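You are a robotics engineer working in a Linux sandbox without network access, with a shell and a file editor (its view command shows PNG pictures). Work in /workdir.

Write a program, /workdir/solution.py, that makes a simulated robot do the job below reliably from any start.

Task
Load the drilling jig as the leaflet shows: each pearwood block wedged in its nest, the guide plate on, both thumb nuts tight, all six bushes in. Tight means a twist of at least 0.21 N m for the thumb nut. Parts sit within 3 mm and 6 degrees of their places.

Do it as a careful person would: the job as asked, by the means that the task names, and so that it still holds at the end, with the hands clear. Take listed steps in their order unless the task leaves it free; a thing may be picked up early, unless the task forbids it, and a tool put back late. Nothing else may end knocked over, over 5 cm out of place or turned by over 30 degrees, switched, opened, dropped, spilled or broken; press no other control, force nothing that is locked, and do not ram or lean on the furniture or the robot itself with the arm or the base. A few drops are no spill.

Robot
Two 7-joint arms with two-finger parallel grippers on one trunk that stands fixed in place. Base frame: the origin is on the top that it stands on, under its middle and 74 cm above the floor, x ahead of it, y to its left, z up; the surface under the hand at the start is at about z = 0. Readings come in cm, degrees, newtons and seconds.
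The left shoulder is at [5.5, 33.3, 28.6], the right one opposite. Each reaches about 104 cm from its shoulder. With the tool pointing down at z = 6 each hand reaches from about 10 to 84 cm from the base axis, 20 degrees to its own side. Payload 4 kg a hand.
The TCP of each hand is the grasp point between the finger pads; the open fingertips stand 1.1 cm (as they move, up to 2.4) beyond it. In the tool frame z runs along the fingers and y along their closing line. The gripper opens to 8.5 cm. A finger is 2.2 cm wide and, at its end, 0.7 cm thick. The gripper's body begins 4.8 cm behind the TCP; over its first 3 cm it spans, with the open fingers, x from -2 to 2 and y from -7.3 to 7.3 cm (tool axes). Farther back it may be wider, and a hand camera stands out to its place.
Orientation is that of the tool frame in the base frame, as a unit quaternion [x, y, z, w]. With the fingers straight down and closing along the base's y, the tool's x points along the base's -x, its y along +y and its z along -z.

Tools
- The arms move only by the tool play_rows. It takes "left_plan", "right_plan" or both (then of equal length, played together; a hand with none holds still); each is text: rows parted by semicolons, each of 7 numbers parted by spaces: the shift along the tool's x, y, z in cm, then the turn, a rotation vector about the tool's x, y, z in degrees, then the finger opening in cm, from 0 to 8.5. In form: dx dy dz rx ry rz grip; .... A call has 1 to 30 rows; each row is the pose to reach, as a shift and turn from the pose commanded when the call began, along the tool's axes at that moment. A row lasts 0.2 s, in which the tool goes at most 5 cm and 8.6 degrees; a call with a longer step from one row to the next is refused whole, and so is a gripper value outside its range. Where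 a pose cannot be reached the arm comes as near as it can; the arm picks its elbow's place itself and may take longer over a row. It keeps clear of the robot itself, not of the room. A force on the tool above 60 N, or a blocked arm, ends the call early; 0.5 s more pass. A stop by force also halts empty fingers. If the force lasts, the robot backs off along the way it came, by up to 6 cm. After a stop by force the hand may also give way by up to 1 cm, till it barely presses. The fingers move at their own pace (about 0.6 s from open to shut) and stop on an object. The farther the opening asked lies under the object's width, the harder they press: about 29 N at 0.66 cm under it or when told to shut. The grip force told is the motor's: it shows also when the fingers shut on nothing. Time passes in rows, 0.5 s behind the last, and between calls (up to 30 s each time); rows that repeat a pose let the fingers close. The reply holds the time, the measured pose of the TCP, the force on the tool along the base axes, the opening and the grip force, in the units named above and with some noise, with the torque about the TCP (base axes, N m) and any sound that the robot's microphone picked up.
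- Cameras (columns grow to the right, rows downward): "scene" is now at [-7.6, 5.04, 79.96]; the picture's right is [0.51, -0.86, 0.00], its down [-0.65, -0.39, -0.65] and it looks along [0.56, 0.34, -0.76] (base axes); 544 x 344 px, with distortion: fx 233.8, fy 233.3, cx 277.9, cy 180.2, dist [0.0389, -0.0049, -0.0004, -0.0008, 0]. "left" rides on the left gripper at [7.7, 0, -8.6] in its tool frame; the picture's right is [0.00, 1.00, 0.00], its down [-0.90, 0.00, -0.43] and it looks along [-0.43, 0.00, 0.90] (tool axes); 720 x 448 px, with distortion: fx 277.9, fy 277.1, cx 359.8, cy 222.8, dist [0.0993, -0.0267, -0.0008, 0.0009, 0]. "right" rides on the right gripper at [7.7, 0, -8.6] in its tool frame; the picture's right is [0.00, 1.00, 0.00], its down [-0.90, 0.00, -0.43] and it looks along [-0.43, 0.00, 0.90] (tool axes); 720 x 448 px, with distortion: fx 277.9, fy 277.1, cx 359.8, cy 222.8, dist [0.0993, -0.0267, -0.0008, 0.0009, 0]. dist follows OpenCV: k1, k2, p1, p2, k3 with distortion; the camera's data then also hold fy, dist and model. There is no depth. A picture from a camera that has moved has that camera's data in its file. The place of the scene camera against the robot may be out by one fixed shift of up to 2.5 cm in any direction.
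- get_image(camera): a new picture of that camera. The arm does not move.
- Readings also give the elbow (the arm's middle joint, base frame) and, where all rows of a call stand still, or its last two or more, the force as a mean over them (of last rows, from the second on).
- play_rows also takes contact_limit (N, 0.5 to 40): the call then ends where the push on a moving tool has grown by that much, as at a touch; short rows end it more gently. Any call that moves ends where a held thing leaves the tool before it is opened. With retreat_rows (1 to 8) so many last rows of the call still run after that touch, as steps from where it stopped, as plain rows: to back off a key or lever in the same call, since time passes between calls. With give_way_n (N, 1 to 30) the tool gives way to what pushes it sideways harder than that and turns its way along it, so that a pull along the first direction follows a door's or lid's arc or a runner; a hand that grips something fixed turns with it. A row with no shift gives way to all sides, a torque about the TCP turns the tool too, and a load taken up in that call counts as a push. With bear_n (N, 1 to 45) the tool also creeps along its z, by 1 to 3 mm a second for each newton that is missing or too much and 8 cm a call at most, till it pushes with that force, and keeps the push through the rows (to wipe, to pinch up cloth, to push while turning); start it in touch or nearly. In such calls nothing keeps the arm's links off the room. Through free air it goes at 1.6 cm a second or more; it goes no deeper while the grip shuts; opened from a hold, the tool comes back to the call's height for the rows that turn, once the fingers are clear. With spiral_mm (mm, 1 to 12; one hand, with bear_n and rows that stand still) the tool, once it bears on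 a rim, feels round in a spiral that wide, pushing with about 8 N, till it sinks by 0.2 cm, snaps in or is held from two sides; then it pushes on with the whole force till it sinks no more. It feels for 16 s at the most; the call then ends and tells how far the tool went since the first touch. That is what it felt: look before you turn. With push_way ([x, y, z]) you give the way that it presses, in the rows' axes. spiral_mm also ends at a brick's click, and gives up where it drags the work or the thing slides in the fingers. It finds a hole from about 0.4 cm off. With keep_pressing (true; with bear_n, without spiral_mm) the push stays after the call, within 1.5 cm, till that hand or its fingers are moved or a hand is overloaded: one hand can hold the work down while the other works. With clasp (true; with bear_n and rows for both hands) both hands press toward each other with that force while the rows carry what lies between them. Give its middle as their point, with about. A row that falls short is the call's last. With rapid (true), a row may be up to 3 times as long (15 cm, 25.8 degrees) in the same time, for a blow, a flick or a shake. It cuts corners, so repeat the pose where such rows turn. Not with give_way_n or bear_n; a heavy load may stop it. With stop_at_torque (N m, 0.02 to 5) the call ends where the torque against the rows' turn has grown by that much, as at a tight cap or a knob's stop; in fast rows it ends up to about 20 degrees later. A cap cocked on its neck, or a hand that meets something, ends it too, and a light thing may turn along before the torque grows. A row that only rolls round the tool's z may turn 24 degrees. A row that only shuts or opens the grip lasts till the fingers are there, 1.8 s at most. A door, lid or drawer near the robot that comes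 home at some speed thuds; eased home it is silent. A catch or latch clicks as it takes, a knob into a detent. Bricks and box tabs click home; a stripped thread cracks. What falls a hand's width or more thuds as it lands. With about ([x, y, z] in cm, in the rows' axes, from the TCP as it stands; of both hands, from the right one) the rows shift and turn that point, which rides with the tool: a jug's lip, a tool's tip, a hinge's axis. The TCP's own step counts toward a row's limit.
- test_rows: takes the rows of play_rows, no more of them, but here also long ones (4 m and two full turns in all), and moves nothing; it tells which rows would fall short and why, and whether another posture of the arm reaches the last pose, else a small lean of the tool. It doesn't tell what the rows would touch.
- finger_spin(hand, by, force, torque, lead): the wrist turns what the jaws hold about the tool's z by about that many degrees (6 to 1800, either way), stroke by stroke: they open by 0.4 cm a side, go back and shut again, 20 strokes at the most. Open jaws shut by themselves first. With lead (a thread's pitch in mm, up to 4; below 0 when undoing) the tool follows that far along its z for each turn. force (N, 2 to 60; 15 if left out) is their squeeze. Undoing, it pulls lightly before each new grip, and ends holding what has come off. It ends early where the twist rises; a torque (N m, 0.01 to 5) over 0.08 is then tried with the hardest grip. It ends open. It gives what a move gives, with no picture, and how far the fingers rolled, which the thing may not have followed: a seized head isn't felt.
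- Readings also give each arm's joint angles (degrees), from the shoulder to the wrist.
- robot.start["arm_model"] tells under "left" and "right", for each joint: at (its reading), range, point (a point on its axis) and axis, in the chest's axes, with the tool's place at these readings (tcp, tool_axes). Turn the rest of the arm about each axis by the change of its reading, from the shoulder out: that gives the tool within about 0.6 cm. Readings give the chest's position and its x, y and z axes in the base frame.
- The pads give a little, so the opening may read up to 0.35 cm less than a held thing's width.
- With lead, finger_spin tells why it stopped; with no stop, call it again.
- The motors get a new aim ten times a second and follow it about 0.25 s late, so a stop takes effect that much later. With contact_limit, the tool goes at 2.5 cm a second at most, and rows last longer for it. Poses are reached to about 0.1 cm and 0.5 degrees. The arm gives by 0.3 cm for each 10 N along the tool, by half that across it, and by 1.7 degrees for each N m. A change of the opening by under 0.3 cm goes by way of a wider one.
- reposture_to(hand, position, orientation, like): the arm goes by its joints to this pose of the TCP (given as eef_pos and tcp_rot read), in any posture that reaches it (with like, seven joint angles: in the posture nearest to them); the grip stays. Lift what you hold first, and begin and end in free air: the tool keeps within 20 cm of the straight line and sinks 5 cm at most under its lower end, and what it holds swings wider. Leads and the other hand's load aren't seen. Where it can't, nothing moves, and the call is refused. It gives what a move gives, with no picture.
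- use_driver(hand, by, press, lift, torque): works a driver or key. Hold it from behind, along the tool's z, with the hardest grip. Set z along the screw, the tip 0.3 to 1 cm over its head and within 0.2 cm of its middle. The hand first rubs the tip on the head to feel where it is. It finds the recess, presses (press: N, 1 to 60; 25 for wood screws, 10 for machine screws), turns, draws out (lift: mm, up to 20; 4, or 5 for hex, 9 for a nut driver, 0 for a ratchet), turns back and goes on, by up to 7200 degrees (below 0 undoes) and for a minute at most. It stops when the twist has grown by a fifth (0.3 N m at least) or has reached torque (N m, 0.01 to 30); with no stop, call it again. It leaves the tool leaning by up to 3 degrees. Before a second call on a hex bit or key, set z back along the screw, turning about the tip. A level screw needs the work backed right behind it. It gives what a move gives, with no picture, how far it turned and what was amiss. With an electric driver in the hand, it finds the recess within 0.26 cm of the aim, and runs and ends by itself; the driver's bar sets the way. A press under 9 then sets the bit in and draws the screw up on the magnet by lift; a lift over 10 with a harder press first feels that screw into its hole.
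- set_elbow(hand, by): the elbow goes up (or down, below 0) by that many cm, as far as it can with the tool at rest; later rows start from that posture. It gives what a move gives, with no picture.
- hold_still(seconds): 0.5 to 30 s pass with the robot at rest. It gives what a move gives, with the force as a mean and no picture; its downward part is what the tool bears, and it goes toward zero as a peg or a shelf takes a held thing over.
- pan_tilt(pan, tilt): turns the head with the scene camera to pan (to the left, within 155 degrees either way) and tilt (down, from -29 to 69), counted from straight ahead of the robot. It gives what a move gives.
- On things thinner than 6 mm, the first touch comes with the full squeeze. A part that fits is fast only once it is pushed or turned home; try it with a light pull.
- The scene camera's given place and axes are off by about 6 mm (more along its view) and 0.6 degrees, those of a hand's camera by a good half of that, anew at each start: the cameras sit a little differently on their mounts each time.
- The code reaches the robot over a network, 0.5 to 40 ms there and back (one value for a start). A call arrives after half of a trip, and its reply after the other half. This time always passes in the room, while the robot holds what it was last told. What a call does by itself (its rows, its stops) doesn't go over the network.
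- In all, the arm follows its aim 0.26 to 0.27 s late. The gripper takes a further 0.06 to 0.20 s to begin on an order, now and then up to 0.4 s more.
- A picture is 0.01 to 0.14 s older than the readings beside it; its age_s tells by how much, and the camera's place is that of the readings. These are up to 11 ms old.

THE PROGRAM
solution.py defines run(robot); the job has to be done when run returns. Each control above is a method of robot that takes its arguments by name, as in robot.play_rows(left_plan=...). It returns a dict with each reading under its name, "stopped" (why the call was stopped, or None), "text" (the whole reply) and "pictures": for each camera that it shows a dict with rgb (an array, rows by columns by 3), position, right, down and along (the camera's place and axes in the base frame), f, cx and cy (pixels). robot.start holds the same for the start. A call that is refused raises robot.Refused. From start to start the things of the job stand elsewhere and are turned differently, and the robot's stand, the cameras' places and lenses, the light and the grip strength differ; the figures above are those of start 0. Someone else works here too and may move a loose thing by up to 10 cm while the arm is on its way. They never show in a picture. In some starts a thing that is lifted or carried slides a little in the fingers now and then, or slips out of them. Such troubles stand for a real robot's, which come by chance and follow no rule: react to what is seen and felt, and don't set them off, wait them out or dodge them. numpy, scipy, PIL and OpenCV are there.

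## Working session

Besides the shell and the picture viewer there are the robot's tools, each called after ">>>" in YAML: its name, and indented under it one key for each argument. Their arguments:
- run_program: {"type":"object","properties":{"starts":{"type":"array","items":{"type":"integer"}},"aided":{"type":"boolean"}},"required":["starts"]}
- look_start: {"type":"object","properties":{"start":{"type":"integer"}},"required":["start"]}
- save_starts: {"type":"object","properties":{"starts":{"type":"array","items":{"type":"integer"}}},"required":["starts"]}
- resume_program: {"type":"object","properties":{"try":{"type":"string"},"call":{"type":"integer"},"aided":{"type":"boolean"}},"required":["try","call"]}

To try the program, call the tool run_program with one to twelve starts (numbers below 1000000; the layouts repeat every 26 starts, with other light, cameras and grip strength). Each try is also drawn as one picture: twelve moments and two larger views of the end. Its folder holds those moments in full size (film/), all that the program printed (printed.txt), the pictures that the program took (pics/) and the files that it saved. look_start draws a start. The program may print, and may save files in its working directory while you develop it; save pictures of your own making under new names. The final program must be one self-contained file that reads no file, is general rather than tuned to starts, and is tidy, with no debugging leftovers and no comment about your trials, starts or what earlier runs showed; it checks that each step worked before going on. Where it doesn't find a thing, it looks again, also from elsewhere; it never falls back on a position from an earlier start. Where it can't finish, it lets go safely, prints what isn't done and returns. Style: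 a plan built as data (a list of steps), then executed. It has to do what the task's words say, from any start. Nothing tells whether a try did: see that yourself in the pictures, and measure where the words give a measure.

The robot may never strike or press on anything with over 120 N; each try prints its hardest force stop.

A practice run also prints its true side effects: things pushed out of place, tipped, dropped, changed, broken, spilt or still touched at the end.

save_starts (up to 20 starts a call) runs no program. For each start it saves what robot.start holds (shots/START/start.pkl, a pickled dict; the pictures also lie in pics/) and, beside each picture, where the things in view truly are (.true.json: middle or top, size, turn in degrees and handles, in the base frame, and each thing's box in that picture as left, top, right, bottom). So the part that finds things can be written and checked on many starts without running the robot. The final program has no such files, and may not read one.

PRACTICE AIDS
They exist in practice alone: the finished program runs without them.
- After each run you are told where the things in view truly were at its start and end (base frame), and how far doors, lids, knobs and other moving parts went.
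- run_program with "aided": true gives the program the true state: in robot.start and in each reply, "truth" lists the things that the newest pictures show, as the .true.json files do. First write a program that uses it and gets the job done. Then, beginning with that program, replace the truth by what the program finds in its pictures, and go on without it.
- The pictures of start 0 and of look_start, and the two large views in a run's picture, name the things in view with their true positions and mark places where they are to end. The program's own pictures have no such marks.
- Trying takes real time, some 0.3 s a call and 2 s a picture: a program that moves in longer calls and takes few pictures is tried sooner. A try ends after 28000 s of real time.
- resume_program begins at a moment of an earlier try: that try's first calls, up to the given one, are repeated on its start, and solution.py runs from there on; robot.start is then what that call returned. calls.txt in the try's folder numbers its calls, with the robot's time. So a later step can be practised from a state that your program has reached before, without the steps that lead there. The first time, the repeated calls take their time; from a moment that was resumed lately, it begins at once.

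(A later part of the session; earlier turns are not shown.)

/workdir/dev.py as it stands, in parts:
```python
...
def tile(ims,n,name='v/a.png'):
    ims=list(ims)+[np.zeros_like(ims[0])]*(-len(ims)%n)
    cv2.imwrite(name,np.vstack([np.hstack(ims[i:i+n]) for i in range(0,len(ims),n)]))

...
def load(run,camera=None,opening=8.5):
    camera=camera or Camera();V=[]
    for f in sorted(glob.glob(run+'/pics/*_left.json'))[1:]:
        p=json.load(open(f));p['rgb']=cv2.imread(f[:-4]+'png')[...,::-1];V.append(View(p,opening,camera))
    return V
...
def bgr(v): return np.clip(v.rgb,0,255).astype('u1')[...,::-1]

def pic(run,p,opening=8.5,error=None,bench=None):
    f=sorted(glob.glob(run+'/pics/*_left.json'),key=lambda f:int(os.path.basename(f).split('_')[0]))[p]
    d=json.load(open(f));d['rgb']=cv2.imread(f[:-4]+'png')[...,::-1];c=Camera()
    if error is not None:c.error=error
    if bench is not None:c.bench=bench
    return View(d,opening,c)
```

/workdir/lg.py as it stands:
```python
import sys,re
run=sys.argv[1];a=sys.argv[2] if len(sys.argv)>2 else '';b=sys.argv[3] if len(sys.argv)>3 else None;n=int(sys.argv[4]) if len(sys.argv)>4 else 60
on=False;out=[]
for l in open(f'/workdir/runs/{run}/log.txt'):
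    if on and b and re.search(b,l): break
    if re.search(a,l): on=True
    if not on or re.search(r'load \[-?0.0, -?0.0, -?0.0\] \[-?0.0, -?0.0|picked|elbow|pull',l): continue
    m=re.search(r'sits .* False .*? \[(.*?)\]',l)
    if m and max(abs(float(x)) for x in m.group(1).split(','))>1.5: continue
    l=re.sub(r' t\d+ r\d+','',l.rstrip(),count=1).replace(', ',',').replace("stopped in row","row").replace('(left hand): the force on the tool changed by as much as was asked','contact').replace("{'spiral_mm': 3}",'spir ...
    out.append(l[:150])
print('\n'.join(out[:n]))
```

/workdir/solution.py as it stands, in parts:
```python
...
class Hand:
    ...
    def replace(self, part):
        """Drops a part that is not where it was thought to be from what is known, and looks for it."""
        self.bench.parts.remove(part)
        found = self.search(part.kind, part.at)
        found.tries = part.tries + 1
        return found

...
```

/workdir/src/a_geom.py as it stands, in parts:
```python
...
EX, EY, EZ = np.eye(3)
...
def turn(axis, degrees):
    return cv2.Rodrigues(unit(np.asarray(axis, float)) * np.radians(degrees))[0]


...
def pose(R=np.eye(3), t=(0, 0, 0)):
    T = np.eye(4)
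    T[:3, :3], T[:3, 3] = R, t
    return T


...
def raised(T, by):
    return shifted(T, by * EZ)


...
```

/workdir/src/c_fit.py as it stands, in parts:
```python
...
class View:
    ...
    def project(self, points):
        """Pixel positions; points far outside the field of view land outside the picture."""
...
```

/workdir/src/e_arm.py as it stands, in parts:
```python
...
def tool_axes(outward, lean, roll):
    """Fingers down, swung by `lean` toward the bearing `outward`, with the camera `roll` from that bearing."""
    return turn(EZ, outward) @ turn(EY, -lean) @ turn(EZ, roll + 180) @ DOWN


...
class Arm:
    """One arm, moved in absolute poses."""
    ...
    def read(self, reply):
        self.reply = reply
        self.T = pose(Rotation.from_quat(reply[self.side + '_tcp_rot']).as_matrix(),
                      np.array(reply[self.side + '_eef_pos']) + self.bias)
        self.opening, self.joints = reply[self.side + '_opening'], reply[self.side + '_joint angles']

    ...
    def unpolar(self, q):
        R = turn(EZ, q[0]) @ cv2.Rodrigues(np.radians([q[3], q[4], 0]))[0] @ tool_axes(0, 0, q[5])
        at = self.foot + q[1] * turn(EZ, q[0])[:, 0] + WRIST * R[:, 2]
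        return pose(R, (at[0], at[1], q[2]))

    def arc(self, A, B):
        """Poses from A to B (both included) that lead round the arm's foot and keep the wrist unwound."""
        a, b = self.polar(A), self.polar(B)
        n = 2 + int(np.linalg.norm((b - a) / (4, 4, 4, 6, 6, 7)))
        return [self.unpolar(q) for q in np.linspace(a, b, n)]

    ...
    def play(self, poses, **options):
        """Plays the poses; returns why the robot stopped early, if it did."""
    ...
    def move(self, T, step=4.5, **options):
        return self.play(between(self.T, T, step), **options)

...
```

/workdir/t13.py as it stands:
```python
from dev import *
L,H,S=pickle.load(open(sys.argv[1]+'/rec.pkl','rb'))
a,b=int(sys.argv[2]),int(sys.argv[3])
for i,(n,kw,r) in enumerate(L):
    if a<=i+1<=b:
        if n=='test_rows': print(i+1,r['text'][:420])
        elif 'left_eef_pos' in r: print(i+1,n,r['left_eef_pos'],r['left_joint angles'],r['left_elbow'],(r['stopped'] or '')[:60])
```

```bash
cd /workdir; python3 t13.py runs/013_start3 780 935 | awk 'NR%3==0' | cut -c1-330
```

```text
783 play_rows [33.85, 54.98, 13.11] [11.4, 74.6, 111.5, 119.9, 114.4, -99.8, -174.9] [46.23, 26.19, 39.16] 
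787 every row is in reach
791 every row is in reach
795 every row is in reach
799 play_rows [35.25, 18.67, 6.78] [81.8, 72.2, 101.0, 134.7, 105.1, -80.9, -90.9] [13.19, -7.05, 40.88] 
802 play_rows [35.18, 18.74, 4.84] [81.1, 74.5, 98.0, 135.3, 101.9, -80.3, -90.7] [13.37, -7.13, 39.41] 
805 play_rows [35.26, 18.82, 4.72] [80.8, 74.6, 97.8, 135.3, 101.6, -80.2, -90.5] [13.62, -7.0, 39.14] 
808 play_rows [35.24, 18.85, 8.32] [82.1, 70.3, 102.9, 133.5, 108.4, -81.2, -92.6] [12.73, -6.06, 42.38] 
812 play_rows [44.03, 10.2, 3.15] [73.0, 79.4, 88.8, 97.5, 109.6, -91.1, -110.9] [19.14, -6.29, 35.69] 
815 play_rows [44.02, 10.02, 4.81] [73.2, 77.6, 89.5, 97.0, 111.4, -91.9, -111.5] [19.09, -6.13, 37.31] 
818 every row is in reach
822 every row is in reach
826 every row is in reach
830 play_rows [43.55, 10.57, 4.15] [75.5, 81.4, 95.9, 109.2, 100.2, -92.8, -115.7] [17.5, -6.74, 33.99] 
833 play_rows [43.62, 10.41, 2.73] [75.8, 83.2, 95.0, 109.3, 98.2, -92.2, -115.9] [17.72, -7.37, 33.14] 
836 play_rows [43.6, 10.52, 5.28] [75.9, 80.2, 96.8, 108.9, 101.6, -92.9, -116.1] [17.52, -6.89, 35.17] 
839 play_rows [33.85, 59.8, 12.16] [5.9, 65.3, 98.3, 115.2, 115.5, -86.6, -114.7] [44.41, 30.37, 45.73] 
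843 play_rows [33.76, 59.97, 10.46] [5.0, 67.1, 96.7, 116.2, 113.2, -85.9, -113.3] [44.87, 30.93, 44.45] 
846 finger_spin [33.76, 59.94, 9.71] [-8.8, 35.7, 51.2, 115.9, 141.8, -47.0, 37.9] [30.6, 37.78, 62.39] 
849 finger_spin [33.73, 59.96, 9.51] [-12.6, 33.9, 44.8, 115.7, 146.4, -44.5, 56.2] [29.17, 38.91, 63.27] the twist at the wrist rose to the torque asked for
852 set_elbow [33.73, 59.95, 12.58] [-31.0, 25.3, 17.7, 113.1, 169.5, -43.6, -19.8] [21.31, 42.95, 66.34] 
856 every row is in reach
860 set_elbow [33.72, 59.92, 14.76] [-24.8, 23.4, 26.0, 112.2, 166.3, -47.4, -60.4] [21.06, 40.42, 67.08] 
863 play_rows [35.06, 23.36, 9.26] [38.2, 22.5, 25.7, 130.4, 160.9, -30.5, -96.2] [19.24, 23.28, 67.27] 
867 play_rows [35.08, 23.23, 9.68] [71.0, 72.5, 107.1, 130.5, 114.6, -90.9, -175.8] [20.48, -4.59, 40.66] 
871 every row is in reach
875 play_rows [34.55, 23.1, 6.79] [83.8, 73.8, 105.1, 144.1, 101.0, -74.0, -121.1] [11.99, -7.13, 39.55] 
878 play_rows [34.55, 22.98, 4.66] [75.2, 100.1, 123.6, 144.9, 100.1, -107.4, -117.0] [17.94, -6.67, 20.63] 
881 play_rows [34.64, 23.1, 4.7] [74.8, 99.8, 123.4, 144.9, 100.1, -107.3, -116.5] [18.35, -6.24, 21.04] 
884 play_rows [33.85, 32.0, 12.56] [55.2, 71.8, 116.3, 133.4, 121.0, -95.3, -95.9] [30.1, 0.94, 41.02] 
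888 play_rows [33.75, 31.97, 11.19] [55.1, 73.3, 114.4, 134.3, 119.1, -94.4, -95.8] [30.07, 0.53, 40.18] 
891 play_rows [33.83, 32.06, 11.21] [55.0, 73.2, 114.3, 134.2, 119.1, -94.4, -95.8] [29.99, 0.54, 40.22] 
894 finger_spin [33.74, 31.96, 10.29] [42.2, 22.8, 51.2, 134.4, 149.4, -35.2, 32.6] [18.96, 22.07, 67.26] 
897 finger_spin [33.79, 31.98, 9.6] [40.2, 23.7, 48.3, 134.5, 149.3, -33.9, 32.6] [19.88, 22.52, 67.09] 
900 finger_spin [33.79, 32.03, 9.89] [21.5, 18.9, 23.7, 134.0, 166.1, -29.9, 107.2] [19.16, 28.29, 68.36] the twist at the wrist rose to the torque asked for
903 play_rows [33.76, 32.01, 14.83] [22.1, 10.6, 22.9, 130.4, 174.1, -39.9, 116.9] [13.69, 30.67, 70.13] 
907 play_rows [33.79, 31.95, 14.74] [25.9, 10.9, 27.8, 130.7, 171.9, -39.8, 90.1] [13.59, 29.95, 69.76] 
911 play_rows [48.79, 26.93, 11.32] [25.2, 31.9, 25.3, 105.9, 161.4, -46.5, 100.8] [26.47, 24.09, 64.46] 
915 every row is in reach
919 play_rows [48.92, 27.8, 16.08] [28.5, 27.8, 30.9, 102.9, 162.8, -53.9, 89.7] [23.91, 24.07, 65.37] 
922 play_rows [48.87, 27.45, 16.06] [45.6, 35.5, 58.6, 103.5, 145.7, -60.8, 29.0] [23.77, 15.78, 62.71] 
925 play_rows [48.83, 26.67, 11.55] [42.4, 38.6, 52.5, 106.2, 142.3, -54.6, -67.5] [26.08, 15.67, 60.83] 
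929 every row is in reach
932 play_rows [48.74, 26.63, 7.89] [32.4, 37.6, 35.6, 108.3, 149.0, -43.9, -23.9] [28.3, 19.85, 61.84] 
```

```bash
cd /workdir; python3 - <<'E'
import pickle,numpy as np
L,H,S=pickle.load(open('runs/013_start3/rec.pkl','rb'))
m=S['arm_model']['left']
for k,v in m.items(): print(k,v)
print(S['chest position'])
for run in ['013_start0','013_start3','013_start12','013_start14']:
    L,H,S=pickle.load(open(f'runs/{run}/rec.pkl','rb'))
    J=np.array([r['left_joint angles'] for n,kw,r in L if 'left_joint angles' in r and n!='test_rows'])
    print(run,len(J)); print(np.percentile(J,[0,5,25,50,75,95,100],axis=0).round())
E
```

```text
at [-84.43, 4.63, 6.0, 93.21, -0.49, 82.18, -89.51]
range [[-175.0, 175.0], [-126.0, 126.0], [-175.0, 175.0], [2.0, 145.0], [-175.0, 175.0], [-117.0, 117.0], [-175.0, 175.0]]
point [[6.0, 33.0, -12.83], [5.47, 33.05, 0.0], [5.0, 34.8, 20.97], [5.8, 36.5, 41.94], [6.26, 57.15, 39.1], [6.19, 67.65, 37.66], [6.21, 67.65, 20.91]]
axis [[0.0, 0.0, -1.0], [-0.9953, 0.097, 0.0], [0.0078, 0.0803, 0.9967], [-0.9999, -0.0072, 0.0084], [-0.0083, 0.9907, -0.136], [-1.0, -0.0084, 0.0], [0.0, 0.0, -1.0]]
slides [False, False, False, False, False, False, False]
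tcp [6.21, 67.65, 6.71]
tool_axes [[-1.0, 0.0001, 0.0], [0.0001, 1.0, 0.0], [0.0, 0.0, -1.0]]
[0.01, 0.0, 28.59]
013_start0 817
[[-135.    2.  -81.   48.  -80.    1. -138.]
 [ -90.   18.  -40.   75.  -29.   19.  -76.]
 [ -72.   27.  -22.  106.  -11.   32.  -17.]
 [ -60.   35.   -5.  113.   -0.   38.   -1.]
 [ -37.   39.   11.  127.   17.   44.   34.]
 [  -2.   54.   23.  139.   32.   58.   95.]
 [  25.   68.   48.  144.   60.   98.  168.]]
013_start3 1313
[[-159.    4.  -96.   37.  -80. -118. -176.]
 [ -73.   21.  -17.   77.  -16.  -96. -165.]
 [ -28.   34.   32.  110.  103.  -75. -136.]
 [ -10.   47.   60.  120.  122.  -51. -113.]
 [  18.   62.   91.  130.  137.  -34.  -41.]
 [  75.   79.  110.  142.  158.   64.   59.]
 [ 121.  100.  132.  145.  176.  118.  175.]]
013_start12 797
[[-104.    2.  -94.   51.  -35.   15. -157.]
 [ -88.    6.  -79.   83.  -23.   24.  -90.]
 [ -60.   18.  -36.  114.    1.   33.  -46.]
 [ -45.   25.  -17.  126.   10.   39.   -8.]
 [ -24.   36.   -3.  132.   22.   49.   21.]
 [   3.   47.   21.  139.   51.   65.   68.]
 [  24.   62.   43.  144.   66.   83.  161.]]
013_start14 843
[[-125.    3.  -94.   46.  -68.   12. -156.]
 [ -69.   16.  -42.   85.  -27.   23.  -93.]
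 [ -43.   24.  -13.  107.   -7.   31.  -32.]
 [ -20.   34.   -6.  115.    4.   36.  -11.]
 [  20.   39.    8.  127.   13.   43.   19.]
 [  34.   52.   27.  137.   34.   68.   73.]
 [  49.   64.   43.  144.   64.   88.  151.]]
```

```bash
cd /workdir; python3 - <<'E'
import pickle,numpy as np
L,H,S=pickle.load(open('runs/013_start3/rec.pkl','rb'))
prev=None
for i,(n,kw,r) in enumerate(L):
    if 'left_joint angles' in r and n!='test_rows':
        j=r['left_joint angles']
        if prev is not None and (j[5]>0)!=(prev[1][5]>0):
            print(prev[0]+1,prev[2],prev[1]);print(i+1,r['left_eef_pos'],j,n)
        prev=(i,j,r['left_eef_pos'])
E
python3 lg.py 013_start3 'mount' '== block 3' 60 | cut -c1-130
```

```text
251 [32.51, 56.48, 8.72] [-9.4, 23.7, 28.2, 140.2, 17.4, 0.9, -59.8]
252 [32.53, 56.38, 5.44] [-10.5, 30.8, 27.3, 141.5, 16.1, -6.9, -60.3] play_rows
258 [32.55, 56.44, 5.46] [-11.1, 30.6, 26.7, 141.0, 16.2, -5.9, -60.2]
259 [32.54, 56.47, 7.97] [-10.5, 25.1, 27.0, 139.7, 16.5, 0.6, -59.4] play_rows
285 [44.35, 80.11, 9.4] [-45.5, 51.5, 11.4, 66.4, -9.9, 63.1, -30.8]
286 [43.66, 79.51, 9.55] [-89.5, 51.2, -38.7, 118.2, 5.2, -23.4, 36.6] play_rows
298 [43.67, 79.57, 10.36] [-88.4, 49.3, -37.4, 118.6, 5.6, -23.6, 34.4]
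299 [36.44, 72.3, 10.44] [-65.9, 64.6, -8.7, 49.6, -11.1, 101.2, -28.7] play_rows
439 [28.32, 70.89, 11.34] [-53.7, 67.8, 9.4, 47.2, -1.5, 114.8, 9.8]
440 [24.91, 68.2, 11.37] [-130.0, 47.7, -64.1, 140.3, -36.6, -15.8, 93.6] play_rows
c75 p31 mount [0.12,0.01,-0.68] [0.38,0.39,0.14] jig [33.7,45.94,-0.0] 0.04
c75 p31   jig [33.7,45.9,-0.0] t0 0.7
c75 p31   leaflet [45.9,54.0,0.0] t0 0.39
c75 p31   nut board [29.5,20.9,0.0] t0 0.68
c75 p31   slot board [26.4,85.2,0.0] t0 0.54
c75 p31   stand [22.0,45.9,1.7] t0 0.0
c75 p31   plate [22.0,45.9,1.7] t0 0.67
c75 p31   block [33.2,95.4,1.3] t0 0.66
c75 p31   block [6.2,74.1,1.3] t0 0.61
c75 p31   block [34.5,70.8,2.3] t90 0.58
c75 p31   block [36.1,79.2,2.3] t90 0.54
c75 p31   wedge [17.0,83.5,2.0] t0 0.57
c75 p31   wedge [9.9,53.0,2.0] t0 0.54
c75 p31   wedge [15.0,51.4,2.0] t0 0.53
c75 p31   wedge [18.5,65.1,2.0] t0 0.5
c75 p31   nut [35.1,23.2,2.9] t17 0.49
c75 p31   nut [35.1,18.9,2.8] t13 0.48
c75 p31   large bush [13.4,19.9,1.1] t0 0.55
c75 p31   large bush [41.2,51.0,1.1] t0 0.47
c75 p31   small bush [25.0,27.0,1.1] t0 0.54
c75 p31   small bush [39.7,41.4,1.1] t0 0.53
c75 p31   small bush [48.7,26.7,1.1] t0 0.49
c75 p31   small bush [41.5,19.8,1.1] t0 0.45
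c76 p31 == block 1
c92 p36 inspect block 0 [34.48,70.84,2.25] 0.58 err [-1.72,-8.36,-0.05] tilt 90/90
c92 p36 search block [34.47506104 70.84424868  2.25000688]
c113 p43 inspect block 2 [25.68,75.1,2.25] 0.58 err [-0.02,0.0,-0.05] tilt 90/90
c113 p43 found [25.68,75.1,2.25]
c119 p45 inspect block 2 [25.66,75.1,2.25] 0.58 err [-0.04,0.0,-0.05] tilt 90/90
c121 p45 grip block lean 0>0 w 2.6 3.8 held [-0.0,0.0,3.61] to [33.0,54.4,3.4]
c133 p46   ! go the block is not between the fingers as it should be
c134 p46 search block [32.83029327 54.21390082 11.91983418]
c172 p56 inspect block 5 [32.62,56.67,3.73] 0.34 err [-0.08,-0.03,0.03] tilt 19/20
c172 p56 found [32.62,56.67,3.73]
c180 p58 inspect block 2 [36.13,79.12,2.25] 0.52 err [-0.07,-0.08,-0.05] tilt 90/90
c182 p58 grip block lean 0>0 w 4.5 5.7 held [1.5,-0.0,3.39] to [33.0,54.4,3.4]
c195 p59   ! go the block is not between the fingers as it should be
c196 p59 search block [36.27270882 79.15647441 11.90187865]
c220 p66 inspect block 2 [44.3,80.09,1.3] 0.57 err [-0.1,-0.01,0.0] tilt 0/0
c220 p66 found [44.3,80.09,1.3]
c241 p71 inspect block 5 [32.64,56.67,3.8] 0.36 err [-0.06,-0.03,0.1] tilt 20/20
c243 p71 grip block lean 21>50 w 4.5 5.7 held [-0.3,-0.0,1.62] to [27.0,69.5,2.2]
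c263 p73 load [-0.03,0.0,-0.01] [0.0,8.0,0.0] err [-0.03,0.05,0.01] tilt 82/90
c269 p73 let go [0.05,0.25,0.72]
c274 p73   unreachable [44.3,80.1,9.5] [51.0,61.0,9.0,0.0,0.0,90.0] left hand would fall short: row 1 (row 1: joint 6 at its end (
c275 p73   unreachable [44.3,80.1,9.4] [51.0,61.0,9.0,0.0,0.0,-50.0] left hand would fall short: row 1 (row 1: joint 6 at its end 
c275 p73   ! inspect a place cannot be looked at
c277 p73   unreachable [44.3,80.1,9.6] [51.0,61.0,10.0,0.0,0.0,-123.0] left hand would fall short: row 1 (row 1: joint 6 at its en
c282 p74 inspect block 1 [44.33,80.02,1.3] 0.5 err [-0.07,-0.08,-0.0] tilt 0/0
c284 p74 grip block lean 50>40 w 4.5 5.7 held [-0.6,0.0,1.74] to [36.5,70.5,2.2]
c303 p76 let go [0.01,0.09,0.06]
c314 p78 inspect block 2 [6.23,74.14,1.3] 0.61 err [-0.07,-0.06,0.0] tilt 0/0
c316 p78 grip block lean 40>50 w 4.5 5.7 held [0.6,-0.0,1.77] to [10.0,75.0,2.2]
c332 p80 let go [0.0,0.03,0.02]
c342 p82 inspect block 2 [9.98,75.04,2.25] 0.51 err [-0.12,-0.06,-0.05] tilt 90/90
c344 p82 grip block lean 0>0 w 2.6 3.8 held [0.0,0.0,3.61] to [33.0,54.4,3.4]
c364 p84 sink [0.03,-0.0,0.02]
c367 p84 let go [-0.0,-0.04,0.03]
c380 p86 sits block 1 True 0.66 157 [-0.02,-0.07,0.1] t2 err [-0.01,-0.13,0.05] tilt 89/90
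c380 p86 == block 2
```

```bash
cd /workdir; python3 lg.py 013_start12 '== small bush 1' 'ZZZZ' 40; echo; python3 lg.py 013_start14 '== small bush 3' 'ZZZZ' 30; ls runs/013_start12
```

```text
c637 p122 == small bush 1
c646 p124 inspect small bush 2 [16.49,31.04,1.1] 0.42 err [-0.01,0.04,0.0] tilt 0/0
c648 p124 grip small bush lean 30>30 w 1.6 2.8 held [0.3,0.0,2.25] to [45.0,37.0,1.1]
c663 p125   ! go the small bush is not between the fingers as it should be
c664 p125 search small bush [16.40691165 30.96076037 11.22836544]
c697 p135 inspect small bush 0 [29.62,40.06,3.8] 0.2 err [-16.38,-8.34,2.7] tilt 85/0
c712 p140 inspect small bush 0 [27.57,39.78,8.21] 0.15 err [-18.43,-8.62,7.11] tilt 96/0
c727 p145 inspect small bush 0 [29.95,37.51,6.21] 0.14 err [-16.75,8.61,5.11] tilt 93/0
c742 p150 inspect small bush 0 [27.34,40.76,5.89] 0.14 err [-18.66,-7.64,4.79] tilt 96/0
c786 p172   ! search a small bush is nowhere to be seen
c802 p177 inspect small bush 5 [46.65,29.0,1.1] 0.5 err [-0.05,0.1,0.0] tilt 0/0
c804 p177 grip small bush lean 0>0 w 1.6 2.8 held [0.0,0.0,2.69] to [33.7,50.5,7.1]
c825 p179 sink [-0.06,0.06,-0.15]
c834 p179 let go [-0.04,0.02,-0.32]
c844 p181 sits small bush 1 True 0.56 90 [-0.01,0.12,-0.15] t4 err [-0.06,0.13,0.0] tilt 4/0
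c844 p181 == small bush 2
c851 p183 inspect small bush 2 [50.76,19.33,1.1] 0.42 err [-0.04,0.03,0.0] tilt 0/0
c853 p183 grip small bush lean 0>0 w 1.6 2.8 held [0.0,-0.0,2.69] to [33.7,48.0,7.1]
c874 p185 sink [-0.03,0.06,-0.18]
c876 p185 let go [-0.03,0.07,-0.19]
c885 p187 sits small bush 2 True 0.64 89 [-0.02,0.08,-0.12] t1 err [-0.07,0.09,0.03] tilt 1/0
c885 p187 == small bush 3
c902 p192 inspect small bush 5 [45.93,48.44,1.1] 0.43 err [-0.07,0.04,0.0] tilt 0/0
c904 p192 grip small bush lean 0>0 w 1.6 2.8 held [0.0,0.0,2.69] to [33.7,44.1,7.1]
c918 p194 sink [0.01,-0.16,0.92]
c919 p194   press 6 spiral [33.7,44.1,9.7] [0.4,-0.1,0.2] ): it sank and bears again,or is held from two sides; the comm []
c921 p194 let go [-0.03,0.01,-0.18]
c930 p196 sits small bush 3 True 0.66 90 [-0.01,0.04,-0.1] t1 err [-0.06,0.05,0.05] tilt 1/0
c930 p196 == small bush 4
c930 p196 search small bush None
c989 p223 inspect small bush 0 [34.56,62.33,8.68] 0.27 err [0.76,11.83,1.68] tilt 90/0
c989 p223   ! search a small bush is nowhere to be seen
c990 p223 search small bush None
c1049 p250 inspect small bush 0 [32.84,62.19,7.85] 0.28 err [-0.96,11.69,0.85] tilt 90/0
c1049 p250   ! search a small bush is nowhere to be seen
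c1050 p250 search small bush None
c1094 p272   ! search a small bush is nowhere to be seen
c1094 p272 search small bush None
c1138 p294   ! search a small bush is nowhere to be seen
c1139 p294 search small bush None

c868 p153 == small bush 3
c887 p158 inspect small bush 5 [39.4,41.02,0.8] 0.34 err [-0.1,0.02,-0.0] tilt 90/90
c889 p158 grip small bush lean 30>30 w 1.6 2.0 held [0.9,0.0,1.81] to [45.0,48.0,0.8]
c909 p160 let go [-0.04,0.04,-0.01]
c929 p165 inspect small bush 5 [44.96,48.08,0.8] 0.4 err [-0.04,-0.02,-0.0] tilt 90/90
c931 p165 grip small bush lean 0>0 w 1.6 2.8 held [0.6,-0.0,1.92] to [45.0,48.5,0.8]
c949 p167 load [-0.0,0.0,0.03] [0.0,7.8,-0.0] err [-0.06,-0.05,-0.0] tilt 98/90
c951 p167 let go [0.09,-0.04,-0.02]
c970 p172 inspect small bush 5 [39.42,13.1,0.79] 0.41 err [-0.08,-0.0,-0.01] tilt 90/90
c971 p172   unreachable [39.4,12.5,2.7] [-32.0,39.0,3.0,0.0,0.0,-65.0] left hand would fall short: row 23,24 (row 23: joint 6,7 at its end (1 is at th
c973 p172 grip small bush lean 0>0 w 1.6 2.8 held [0.6,-0.0,1.92] to [43.5,10.5,0.8]
c992 p174 let go [-0.03,-0.04,0.01]
c1011 p179 inspect small bush 5 [43.5,10.5,0.8] 0.37 err [-0.1,-0.0,-0.0] tilt 90/90
c1013 p179 grip small bush lean 0>0 w 1.6 2.8 held [0.6,0.0,1.92] to [43.5,10.5,0.8]
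c1029 p181 load [-0.0,0.0,0.02] [0.0,7.7,-0.0] err [-0.1,0.01,0.02] tilt 98/90
c1031 p181 let go [0.04,-0.06,-0.01]
c1051 p186 inspect small bush 5 [43.35,10.6,0.8] 0.38 err [-0.15,0.1,-0.0] tilt 90/90
c1053 p186 grip small bush lean 0>0 w 1.6 2.8 held [0.6,0.0,1.92] to [43.5,10.5,0.8]
c1068 p188 let go [-0.03,0.05,-0.02]
c1078 p190 inspect small bush 2 [43.45,10.55,0.8] 0.41 err [-0.15,0.05,-0.0] tilt 90/90
c1080 p190 grip small bush lean 0>0 w 1.6 2.8 held [0.6,0.0,1.92] to [43.5,10.5,0.8]
c1098 p192 let go [0.04,-0.1,-0.02]
c1117 p197 inspect small bush 5 [43.58,10.4,0.8] 0.38 err [-0.12,0.0,-0.0] tilt 90/90
c1119 p197 grip small bush lean 0>0 w 1.6 2.8 held [0.6,0.0,1.92] to [43.5,10.5,0.8]
c1136 p199 load [0.0,0.0,0.13] [0.0,7.7,-0.0] err [-0.14,0.08,-0.07] tilt 98/90
c1139 p199 let go [-0.01,-0.15,-0.08]
c1158 p204 inspect small bush 5 [43.37,10.43,0.8] 0.37 err [-0.13,0.03,-0.0] tilt 90/90
c1160 p204 grip small bush lean 0>0 w 1.6 2.8 held [0.6,0.0,1.92] to [43.5,10.5,0.8]
c1180 p206 load [0.0,0.0,0.13] [-0.0,7.7,0.0] err [-0.18,0.06,-0.13] tilt 98/90
c1182 p206 let go [-0.07,0.14,-0.05]
calls.txt
film
film.png
log.txt
pics
printed.txt
rec.pkl
solution.py
```

```bash
cd /workdir; python3 - <<'E'
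import pickle,numpy as np
L,H,S=pickle.load(open('runs/013_start12/rec.pkl','rb'))
seen={}
for i,(n,kw,r) in enumerate(L):
    if n=='get_image' and r.get('truth'):
        for t in r['truth']:
            if 'small' in t['name']:
                k=tuple(np.round(t['centre'],0))
                if k not in seen: seen[k]=1; print(i+1,t['name'],t['centre'],t['tilt'])
for i in range(646,666):
    n,kw,r=L[i]
    if n=='play_rows': print(i+1,r['left_eef_pos'],r['left_opening'],r['left_gripper_force'],r['stopped'],[l for l in r['text'].split('\n') if 'hear' in l or 'sound' in l])
E
cat dev.py; ls runs/013_start12/pics | sed -n '120,135p'
```

```text
3 small drill bush [46.0, 48.4, 1.1] 0
3 small drill bush [46.7, 28.9, 1.1] 0
3 small drill bush [16.5, 31.0, 1.1] 0
3 small drill bush [50.8, 19.3, 1.1] 0
667 small drill bush [8.1, 31.0, 0.8] 90
819 small drill bush [33.8, 50.5, 9.8] 1
841 small drill bush [33.8, 50.5, 7.0] 0
871 small drill bush [33.8, 47.9, 9.5] 0
882 small drill bush [33.8, 48.0, 7.0] 0
915 small drill bush [33.7, 44.0, 9.7] 1
927 small drill bush [33.8, 44.1, 7.0] 0
649 [19.05, 30.65, 8.09] 8.47 0.1 None []
650 [17.42, 30.78, 8.14] 2.85 0.1 None []
651 [17.28, 30.62, 6.69] 2.85 0.1 None []
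653 [17.39, 30.7, 5.28] 2.85 0.0 None []
654 [17.33, 30.69, 5.22] 2.85 0.0 None []
655 [17.32, 30.81, 5.12] 2.85 0.2 None []
656 [17.27, 30.86, 3.16] 2.85 0.0 None []
657 [17.26, 30.69, 3.17] 2.85 0.0 None []
658 [17.42, 30.83, 3.16] 2.85 0.1 None []
659 [17.42, 30.83, 3.16] 2.85 0.1 None []
660 [17.35, 30.78, 3.16] 2.85 0.0 None []
661 [17.35, 30.78, 3.15] 1.55 39.9 None []
662 [17.3, 30.81, 5.8] 1.55 39.3 None []
663 [17.28, 30.68, 13.29] 0.0 29.4 None []
664 [17.23, 30.69, 13.25] 0.0 29.5 stopped in row 1 (left hand): the held thing left the tool; the commanded pose is now the measured one []
666 [20.56, 30.09, 14.49] 8.52 0.0 None []
import glob,pickle,sys,time,json
exec(''.join(open(f).read() for f in sorted(glob.glob('/workdir/src/[a-z]_*.py'))))
def draw(view,things,k=2,others=True,in_hand=False,crop=None):
    im=cv2.resize(np.clip(view.rgb,0,255).astype('u1')[...,::-1],None,fx=k,fy=k,interpolation=cv2.INTER_CUBIC)
    for t in things:
        p,_=view.edges(t,[o for o in things if o is not t] if others else [],in_hand)
        for u in view.project(carry(t.T,p)):
            cv2.circle(im,tuple(np.round(((u+.5)*k-.5)*8).astype(int)),8,(0,0,255) if t.kind not in('block','nut') else (0,255,0),-1,cv2.LINE_AA,3)
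    if crop is not None:
        c,w=crop;u=((view.project(np.array(c,float))+.5)*k).astype(int);im=cv2.copyMakeBorder(im,w,w,w,w,0);u=np.clip(u,0,view.size*k-1);im=im[u[1]:u[1]+2*w,u[0]:u[0]+2*w]
    return im
def tile(ims,n,name='v/a.png'):
    ims=list(ims)+[np.zeros_like(ims[0])]*(-len(ims)%n)
    cv2.imwrite(name,np.vstack([np.hstack(ims[i:i+n]) for i in range(0,len(ims),n)]))

import os
def load(run,camera=None,opening=8.5):
    camera=camera or Camera();V=[]
    for f in sorted(glob.glob(run+'/pics/*_left.json'))[1:]:
        p=json.load(open(f));p['rgb']=cv2.imread(f[:-4]+'png')[...,::-1];V.append(View(p,opening,camera))
    return V
def truth(run):
    out=[]
    for l in json.load(open(run+'/truth.json')):
        for t in l or []:
            if not any(t['name']==o['name'] and np.linalg.norm(np.subtract(t['centre'],o['centre']))<.5 for o in out): out.append(t)
    return out
def bgr(v): return np.clip(v.rgb,0,255).astype('u1')[...,::-1]

def pic(run,p,opening=8.5,error=None,bench=None):
    f=sorted(glob.glob(run+'/pics/*_left.json'),key=lambda f:int(os.path.basename(f).split('_')[0]))[p]
    d=json.load(open(f));d['rgb']=cv2.imread(f[:-4]+'png')[...,::-1];c=Camera()
    if error is not None:c.error=error
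    if bench is not None:c.bench=bench
    return View(d,opening,c)
1053_left.png
1055_left.json
1055_left.png
1057_left.json
1057_left.png
1060_left.json
1060_left.png
1062_left.json
1062_left.png
1064_left.json
1064_left.png
1066_left.json
1066_left.png
1068_left.json
1068_left.png
1070_left.json
```

```bash
cd /workdir; ls runs/013_start12/pics | grep png | sed 's/_left.png//' | sort -n | awk '$1>640 && $1<700' | tr '\n' ' '; python3 - <<'E'
from dev import *
L,H,S=pickle.load(open('runs/013_start12/rec.pkl','rb'))
print(S['arm_model']['left']['point'][0],S['chest position'])
ims=[]
for f in sorted(glob.glob('runs/013_start12/pics/*_left.png')):
    n=int(os.path.basename(f).split('_')[0])
    if 660<n<690: ims.append(cv2.imread(f))
tile(ims[:4],2)
E
```

```text
644 649 655 665 687 690 694 699 [6.0, 33.0, -12.83] [0.0, -0.01, 28.59]
```

View /workdir/v/a.png

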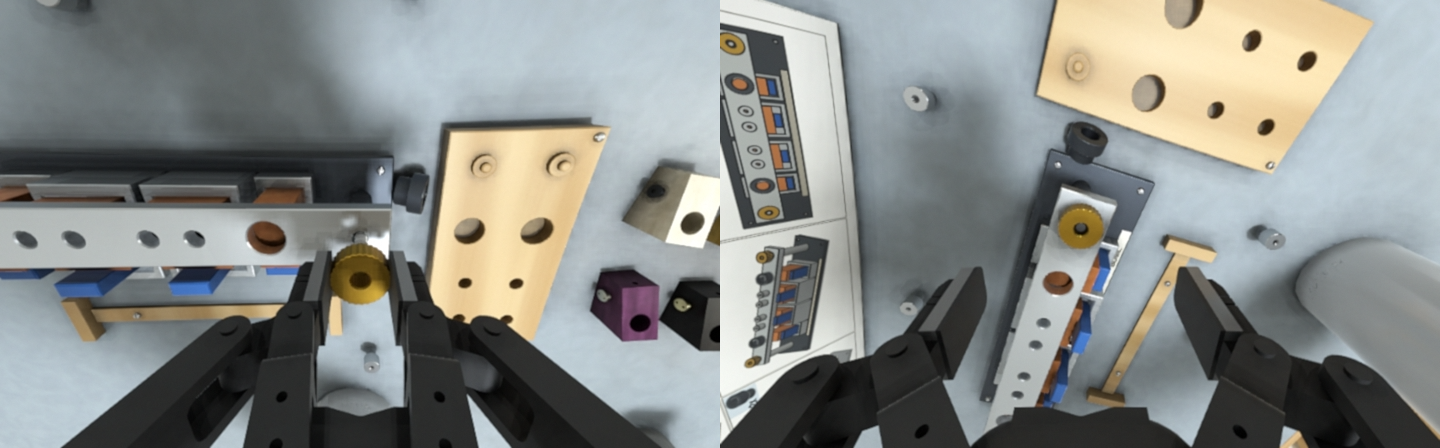

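```bash
cd /workdir; python3 - <<'E'
from dev import *
ims=[]
for p in (126,127,128,129):
    v=pic('runs/013_start12',p)
    im=bgr(v).copy();u=v.project(np.array([8.1,31,0.8])).astype(int);cv2.circle(im,tuple(map(int,u)),20,(0,0,255),1);ims.append(im);print(v.eye)
tile(ims,2)
E
```

```text
[17.08 24.84 24.21]
[23.85 22.2  22.05]
[29.71 26.95 20.64]
[28.65 34.47 21.38]
```

View /workdir/v/a.png

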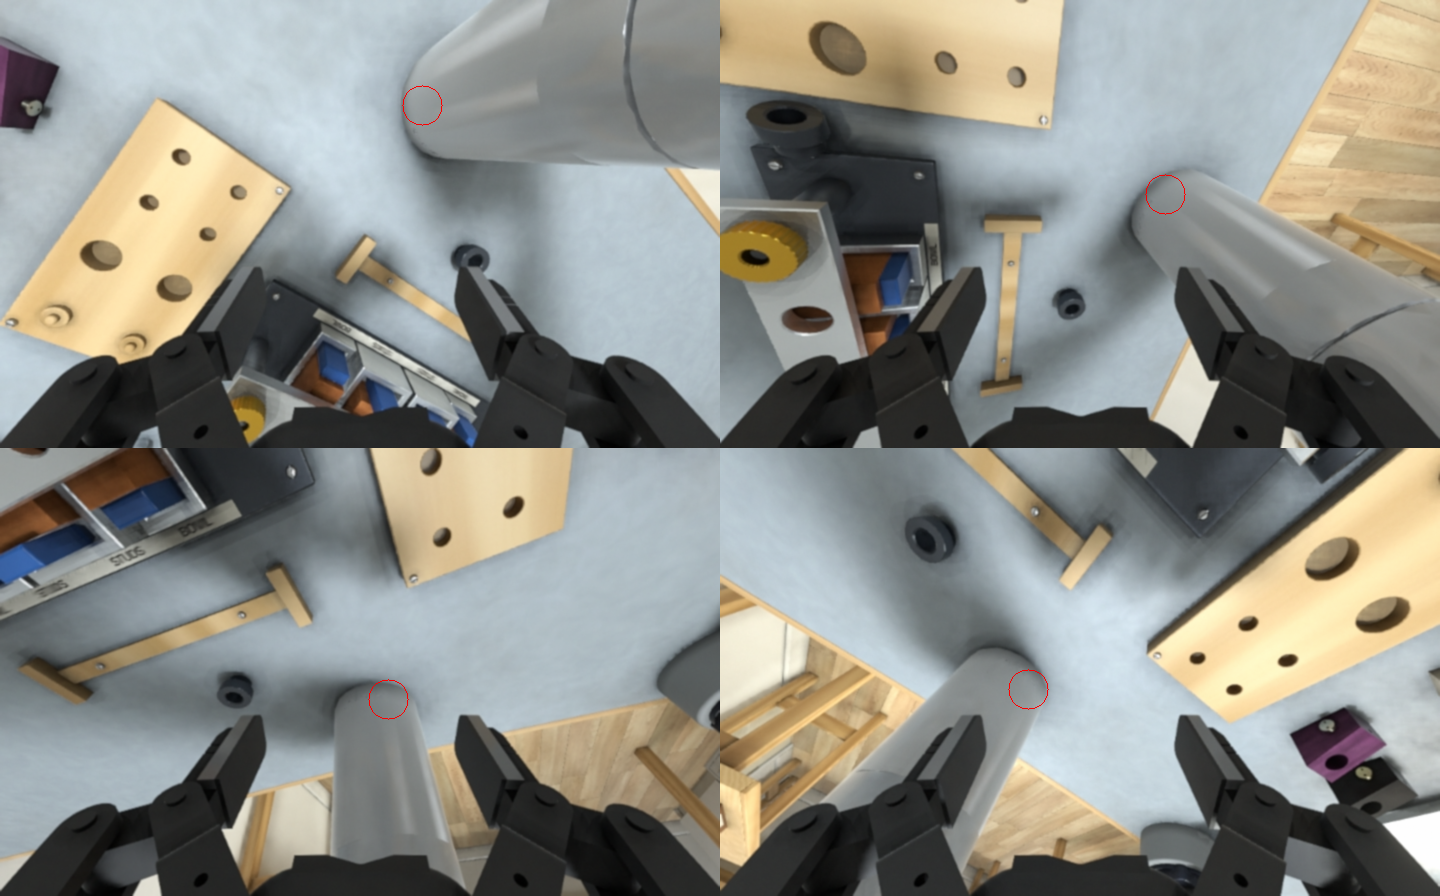

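```bash
cd /workdir; cat src/a_geom.py src/b_models.py src/c_fit.py src/e_arm.py > solution.py; cat >> solution.py <<'E'

def run(robot):
    foot=np.array([6,33,0.])
    def show(tag,r): print(tag,r.get('clock'),r['left_eef_pos'],r['left_joint angles'],r['stopped'],r['text'][:150].replace('\n',' | '))
    arm=Arm.__new__(Arm);arm.robot,arm.side,arm.foot,arm.bias,arm.grip,arm.shunned=robot,'left',foot,np.zeros(3),8.5,[]
    arm.read(robot.start);show('start',arm.reply)
    arm.move(raised(arm.T,12));show('up',arm.reply)
    def rep(T,like):
        try:
            r=robot.reposture_to(hand='left',position=[float(v) for v in T[:3,3]],orientation=[float(v) for v in Rotation.from_matrix(T[:3,:3]).as_quat()],like=like)
            arm.read(r);show('rep',r);return True
        except robot.Refused as e: print('refused',e)
    A=pose(tool_axes(60,0,0),foot+34*turn(EZ,60)[:,0]+26*EZ)
    arm.play(arm.arc(arm.T,A));show('arc',arm.reply)
    if not rep(A,[-60,10,0,100,0,70,0]):
        B=pose(tool_axes(60,40,0),foot+46*turn(EZ,60)[:,0]+30*EZ)
        if not rep(B,[-60,0,0,120,0,20,0]):
            arm.play(arm.arc(arm.T,B));show('arc',arm.reply)
            rep(B,[-60,0,0,120,0,20,0])
E
grep -n . runs/013_start3/calls.txt | sed -n '905,912p' | cut -c1-150
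```

```text
905:905 1549.7 s test_rows
906:906 1549.9 s test_rows
907:907 1551.5 s play_rows
908:908 1551.5 s get_image
909:909 1551.5 s test_rows
910:910 1551.8 s test_rows
911:911 1554.1 s play_rows
912:912 1556.2 s play_rows
```

```bash
cd /workdir; cat src/a_geom.py src/b_models.py src/c_fit.py src/e_arm.py > solution.py; cat >> solution.py <<'E'

def run(robot):
    def show(tag,r): print(tag,r.get('clock'),r['left_eef_pos'],r['left_joint angles'],r['stopped'])
    arm=Arm(robot,'left');foot=arm.foot
    def rep(T,like):
        try:
            r=robot.reposture_to(hand='left',position=[float(v) for v in T[:3,3]],orientation=[float(v) for v in Rotation.from_matrix(T[:3,:3]).as_quat()],like=like)
            arm.read(r);show('rep',r);return True
        except robot.Refused as e: print('refused',e)
    A=pose(tool_axes(60,0,0),foot+34*turn(EZ,60)[:,0]+26*EZ)
    B=pose(tool_axes(60,40,0),foot+46*turn(EZ,60)[:,0]+30*EZ)
    C=pose(tool_axes(60,20,0),foot+40*turn(EZ,60)[:,0]+26*EZ)
    for name,T,like in (('A',A,[-60,10,0,100,0,70,0]),('B',B,[-60,0,0,120,0,20,0]),('C',C,[-60,0,0,120,0,40,0])):
        print('--',name)
        arm.play(arm.arc(arm.T,B));show('arc',arm.reply)
        rep(B,[-20,30,50,120,140,-45,-130])
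        arm.play(arm.arc(arm.T,T));show('arc',arm.reply)
        rep(T,like)
    print(arm.reply['text'])
E
```

```text
(no output)
```

>>> run_program:
  starts: [3]

```text
start 3: the program ran to its end; ended at 43 s after 12 calls; force stops 0; side effects: none; picture: runs/014_start3/film.png
truly, at the start (base frame, cm): pearwood block middle [36.2, 79.2, 2.3], turned 4.0 degrees; locking wedge middle [10.0, 53.1, 2.0], turned 47.0 degrees; pearwood block middle [33.2, 95.4, 1.3], turned 93.0 degrees; locking wedge middle [17.0, 83.5, 2.0], turned -12.0 degrees; pearwood block middle [6.3, 74.2, 1.3], turned 82.0 degrees; locking wedge middle [18.6, 65.1, 2.0], turned 57.0 degrees; pearwood block middle [34.5, 70.9, 2.3], turned -38.0 degrees; locking wedge middle [15.1, 51.5, 2.0], turned -64.0 degrees; guide plate middle [22.1, 46.0, 1.7], turned -90.0 degrees; small drill bush middle [39.8, 41.4, 1.1], turned -168.0 degrees; small drill bush middle [25.1, 27.1, 1.1], turned 149.0 degrees; small drill bush middle [41.6, 19.9, 1.1], turned -136.0 degrees; small drill bush middle [48.8, 26.7, 1.1], turned 38.0 degrees; large drill bush middle [13.5, 19.9, 1.1], turned 177.0 degrees; large drill bush middle [41.3, 51.0, 1.1], turned 154.0 degrees; thumb nut middle [35.1, 23.3, 2.8], turned -91.0 degrees
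truly, at the end (base frame, cm): pearwood block middle [36.2, 79.2, 2.3], turned 4.0 degrees; locking wedge middle [10.0, 53.1, 2.0], turned 47.0 degrees; pearwood block middle [33.2, 95.4, 1.3], turned 93.0 degrees; locking wedge middle [17.0, 83.5, 2.0], turned -12.0 degrees; pearwood block middle [6.3, 74.2, 1.3], turned 82.0 degrees; locking wedge middle [18.6, 65.1, 2.0], turned 57.0 degrees; pearwood block middle [34.5, 70.9, 2.3], turned -38.0 degrees; locking wedge middle [15.1, 51.5, 2.0], turned -64.0 degrees; guide plate middle [22.1, 46.0, 1.7], turned -90.0 degrees; small drill bush middle [39.8, 41.4, 1.1], turned -168.0 degrees; small drill bush middle [25.1, 27.1, 1.1], turned 149.0 degrees; small drill bush middle [41.6, 19.9, 1.1], turned -136.0 degrees; small drill bush middle [48.8, 26.7, 1.1], turned 38.0 degrees; large drill bush middle [13.5, 19.9, 1.1], turned 177.0 degrees; large drill bush middle [41.3, 51.0, 1.1], turned 154.0 degrees; thumb nut middle [35.1, 23.3, 2.8], turned -91.0 degrees
-- A
arc 4.3 [29.02, 72.9, 29.92] [-67.0, -0.2, -6.7, 122.8, -0.8, 17.5, 1.1] None
rep 9.6 [29.01, 72.87, 29.97] [34.6, -21.4, 76.8, 124.6, 60.5, 32.2, -56.5] None
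arc 12.0 [23.1, 62.54, 26.09] [55.3, -31.8, 87.2, 109.1, 33.3, 75.2, -38.0] None
rep 17.8 [23.01, 62.47, 25.96] [-57.1, 7.5, 3.6, 107.7, -0.7, 64.8, 1.3] None
-- B
arc 20.1 [28.89, 72.8, 30.0] [-56.3, -0.7, 4.0, 123.4, 0.2, 17.4, 0.2] None
rep 25.0 [28.98, 72.85, 30.01] [34.6, -21.4, 76.8, 124.5, 60.4, 32.3, -56.4] None
arc 25.9 [29.13, 72.84, 29.99] [35.0, -21.1, 77.1, 124.4, 60.3, 32.2, -56.5] None
rep 30.9 [28.92, 72.86, 29.97] [-54.1, -0.7, 6.5, 123.4, -2.1, 17.3, 2.7] None
-- C
arc 31.8 [29.12, 72.83, 30.08] [-53.8, -0.7, 5.7, 123.2, 2.5, 17.3, -2.7] None
rep 36.5 [29.02, 72.86, 29.98] [34.5, -21.4, 76.7, 124.8, 60.9, 31.9, -57.0] None
arc 38.0 [26.08, 67.67, 25.87] [46.2, -27.8, 81.9, 118.5, 44.9, 53.6, -44.4] None
rep 43.3 [26.0, 67.65, 26.04] [-57.0, 2.8, 3.4, 116.7, -0.3, 40.7, 0.7] None
clock: 43.3
left_eef_pos: [26.0, 67.65, 26.04]
left_tcp_rot: [0.854, 0.491, 0.149, -0.087]
left_contact_force: [-0.1, 0.1, -0.1]
left_wrist_torque: [-0.02, 0.01, 0.0]
left_opening: 8.52
left_gripper_force: 0.0
left_joint angles: [-57.0, 2.8, 3.4, 116.7, -0.3, 40.7, 0.7]
left_elbow: [6.95, 34.87, 70.7]
right_eef_pos: [37.58, 1.54, 30.82]
right_tcp_rot: [0.001, 1.0, 0.001, 0.0]
right_contact_force: [-0.1, 0.6, 0.3]
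right_wrist_torque: [0.03, -0.03, -0.01]
right_opening: 8.53
right_gripper_force: 0.0
right_joint angles: [47.5, 22.1, 0.2, 78.5, -0.1, 79.3, 132.7]
right_elbow: [17.06, -21.6, 67.81]
chest position: [0.01, 0.0, 28.59]
chest axes: [[1.0, 0.0, 0.0], [0.0, 1.0, 0.0], [0.0, 0.0, 1.0]]
head pan, tilt: [44.0, 61.1]
```

```bash
cd /workdir; cat src/a_geom.py src/b_models.py src/c_fit.py src/e_arm.py > solution.py; cat >> solution.py <<'E'

def run(robot):
    def show(tag,r): print(tag,r.get('clock'),r['left_eef_pos'],r['left_joint angles'],r['stopped'])
    arm=Arm(robot,'left');foot=arm.foot
    def rep(T,like):
        try:
            r=robot.reposture_to(hand='left',position=[float(v) for v in T[:3,3]],orientation=[float(v) for v in Rotation.from_matrix(T[:3,:3]).as_quat()],like=like)
            arm.read(r);show('rep',r);return True
        except robot.Refused as e: print('refused',e)
    A=pose(tool_axes(60,0,0),foot+34*turn(EZ,60)[:,0]+26*EZ)
    B=pose(tool_axes(60,40,0),foot+46*turn(EZ,60)[:,0]+30*EZ)
    C=pose(tool_axes(60,20,0),foot+40*turn(EZ,60)[:,0]+26*EZ)
    for name,T,like in (('A',A,[-60,10,0,100,0,70,0]),('B',B,[-60,0,0,120,0,20,0]),('C',C,[-60,0,0,120,0,40,0])):
        print('--',name)
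        for q in ([75,26,30,0,-40,0],[75,26,24,0,-70,0],[75,26,24,25,-55,0],[75,26,24,20,-20,0],[75,30,20,0,0,0]):
            arm.play(arm.arc(arm.T,arm.unpolar(np.array(q,float))));show('flip',arm.reply)
        arm.play(arm.arc(arm.T,T));show('arc',arm.reply)
        rep(T,like)
E
```

```text
(no output)
```

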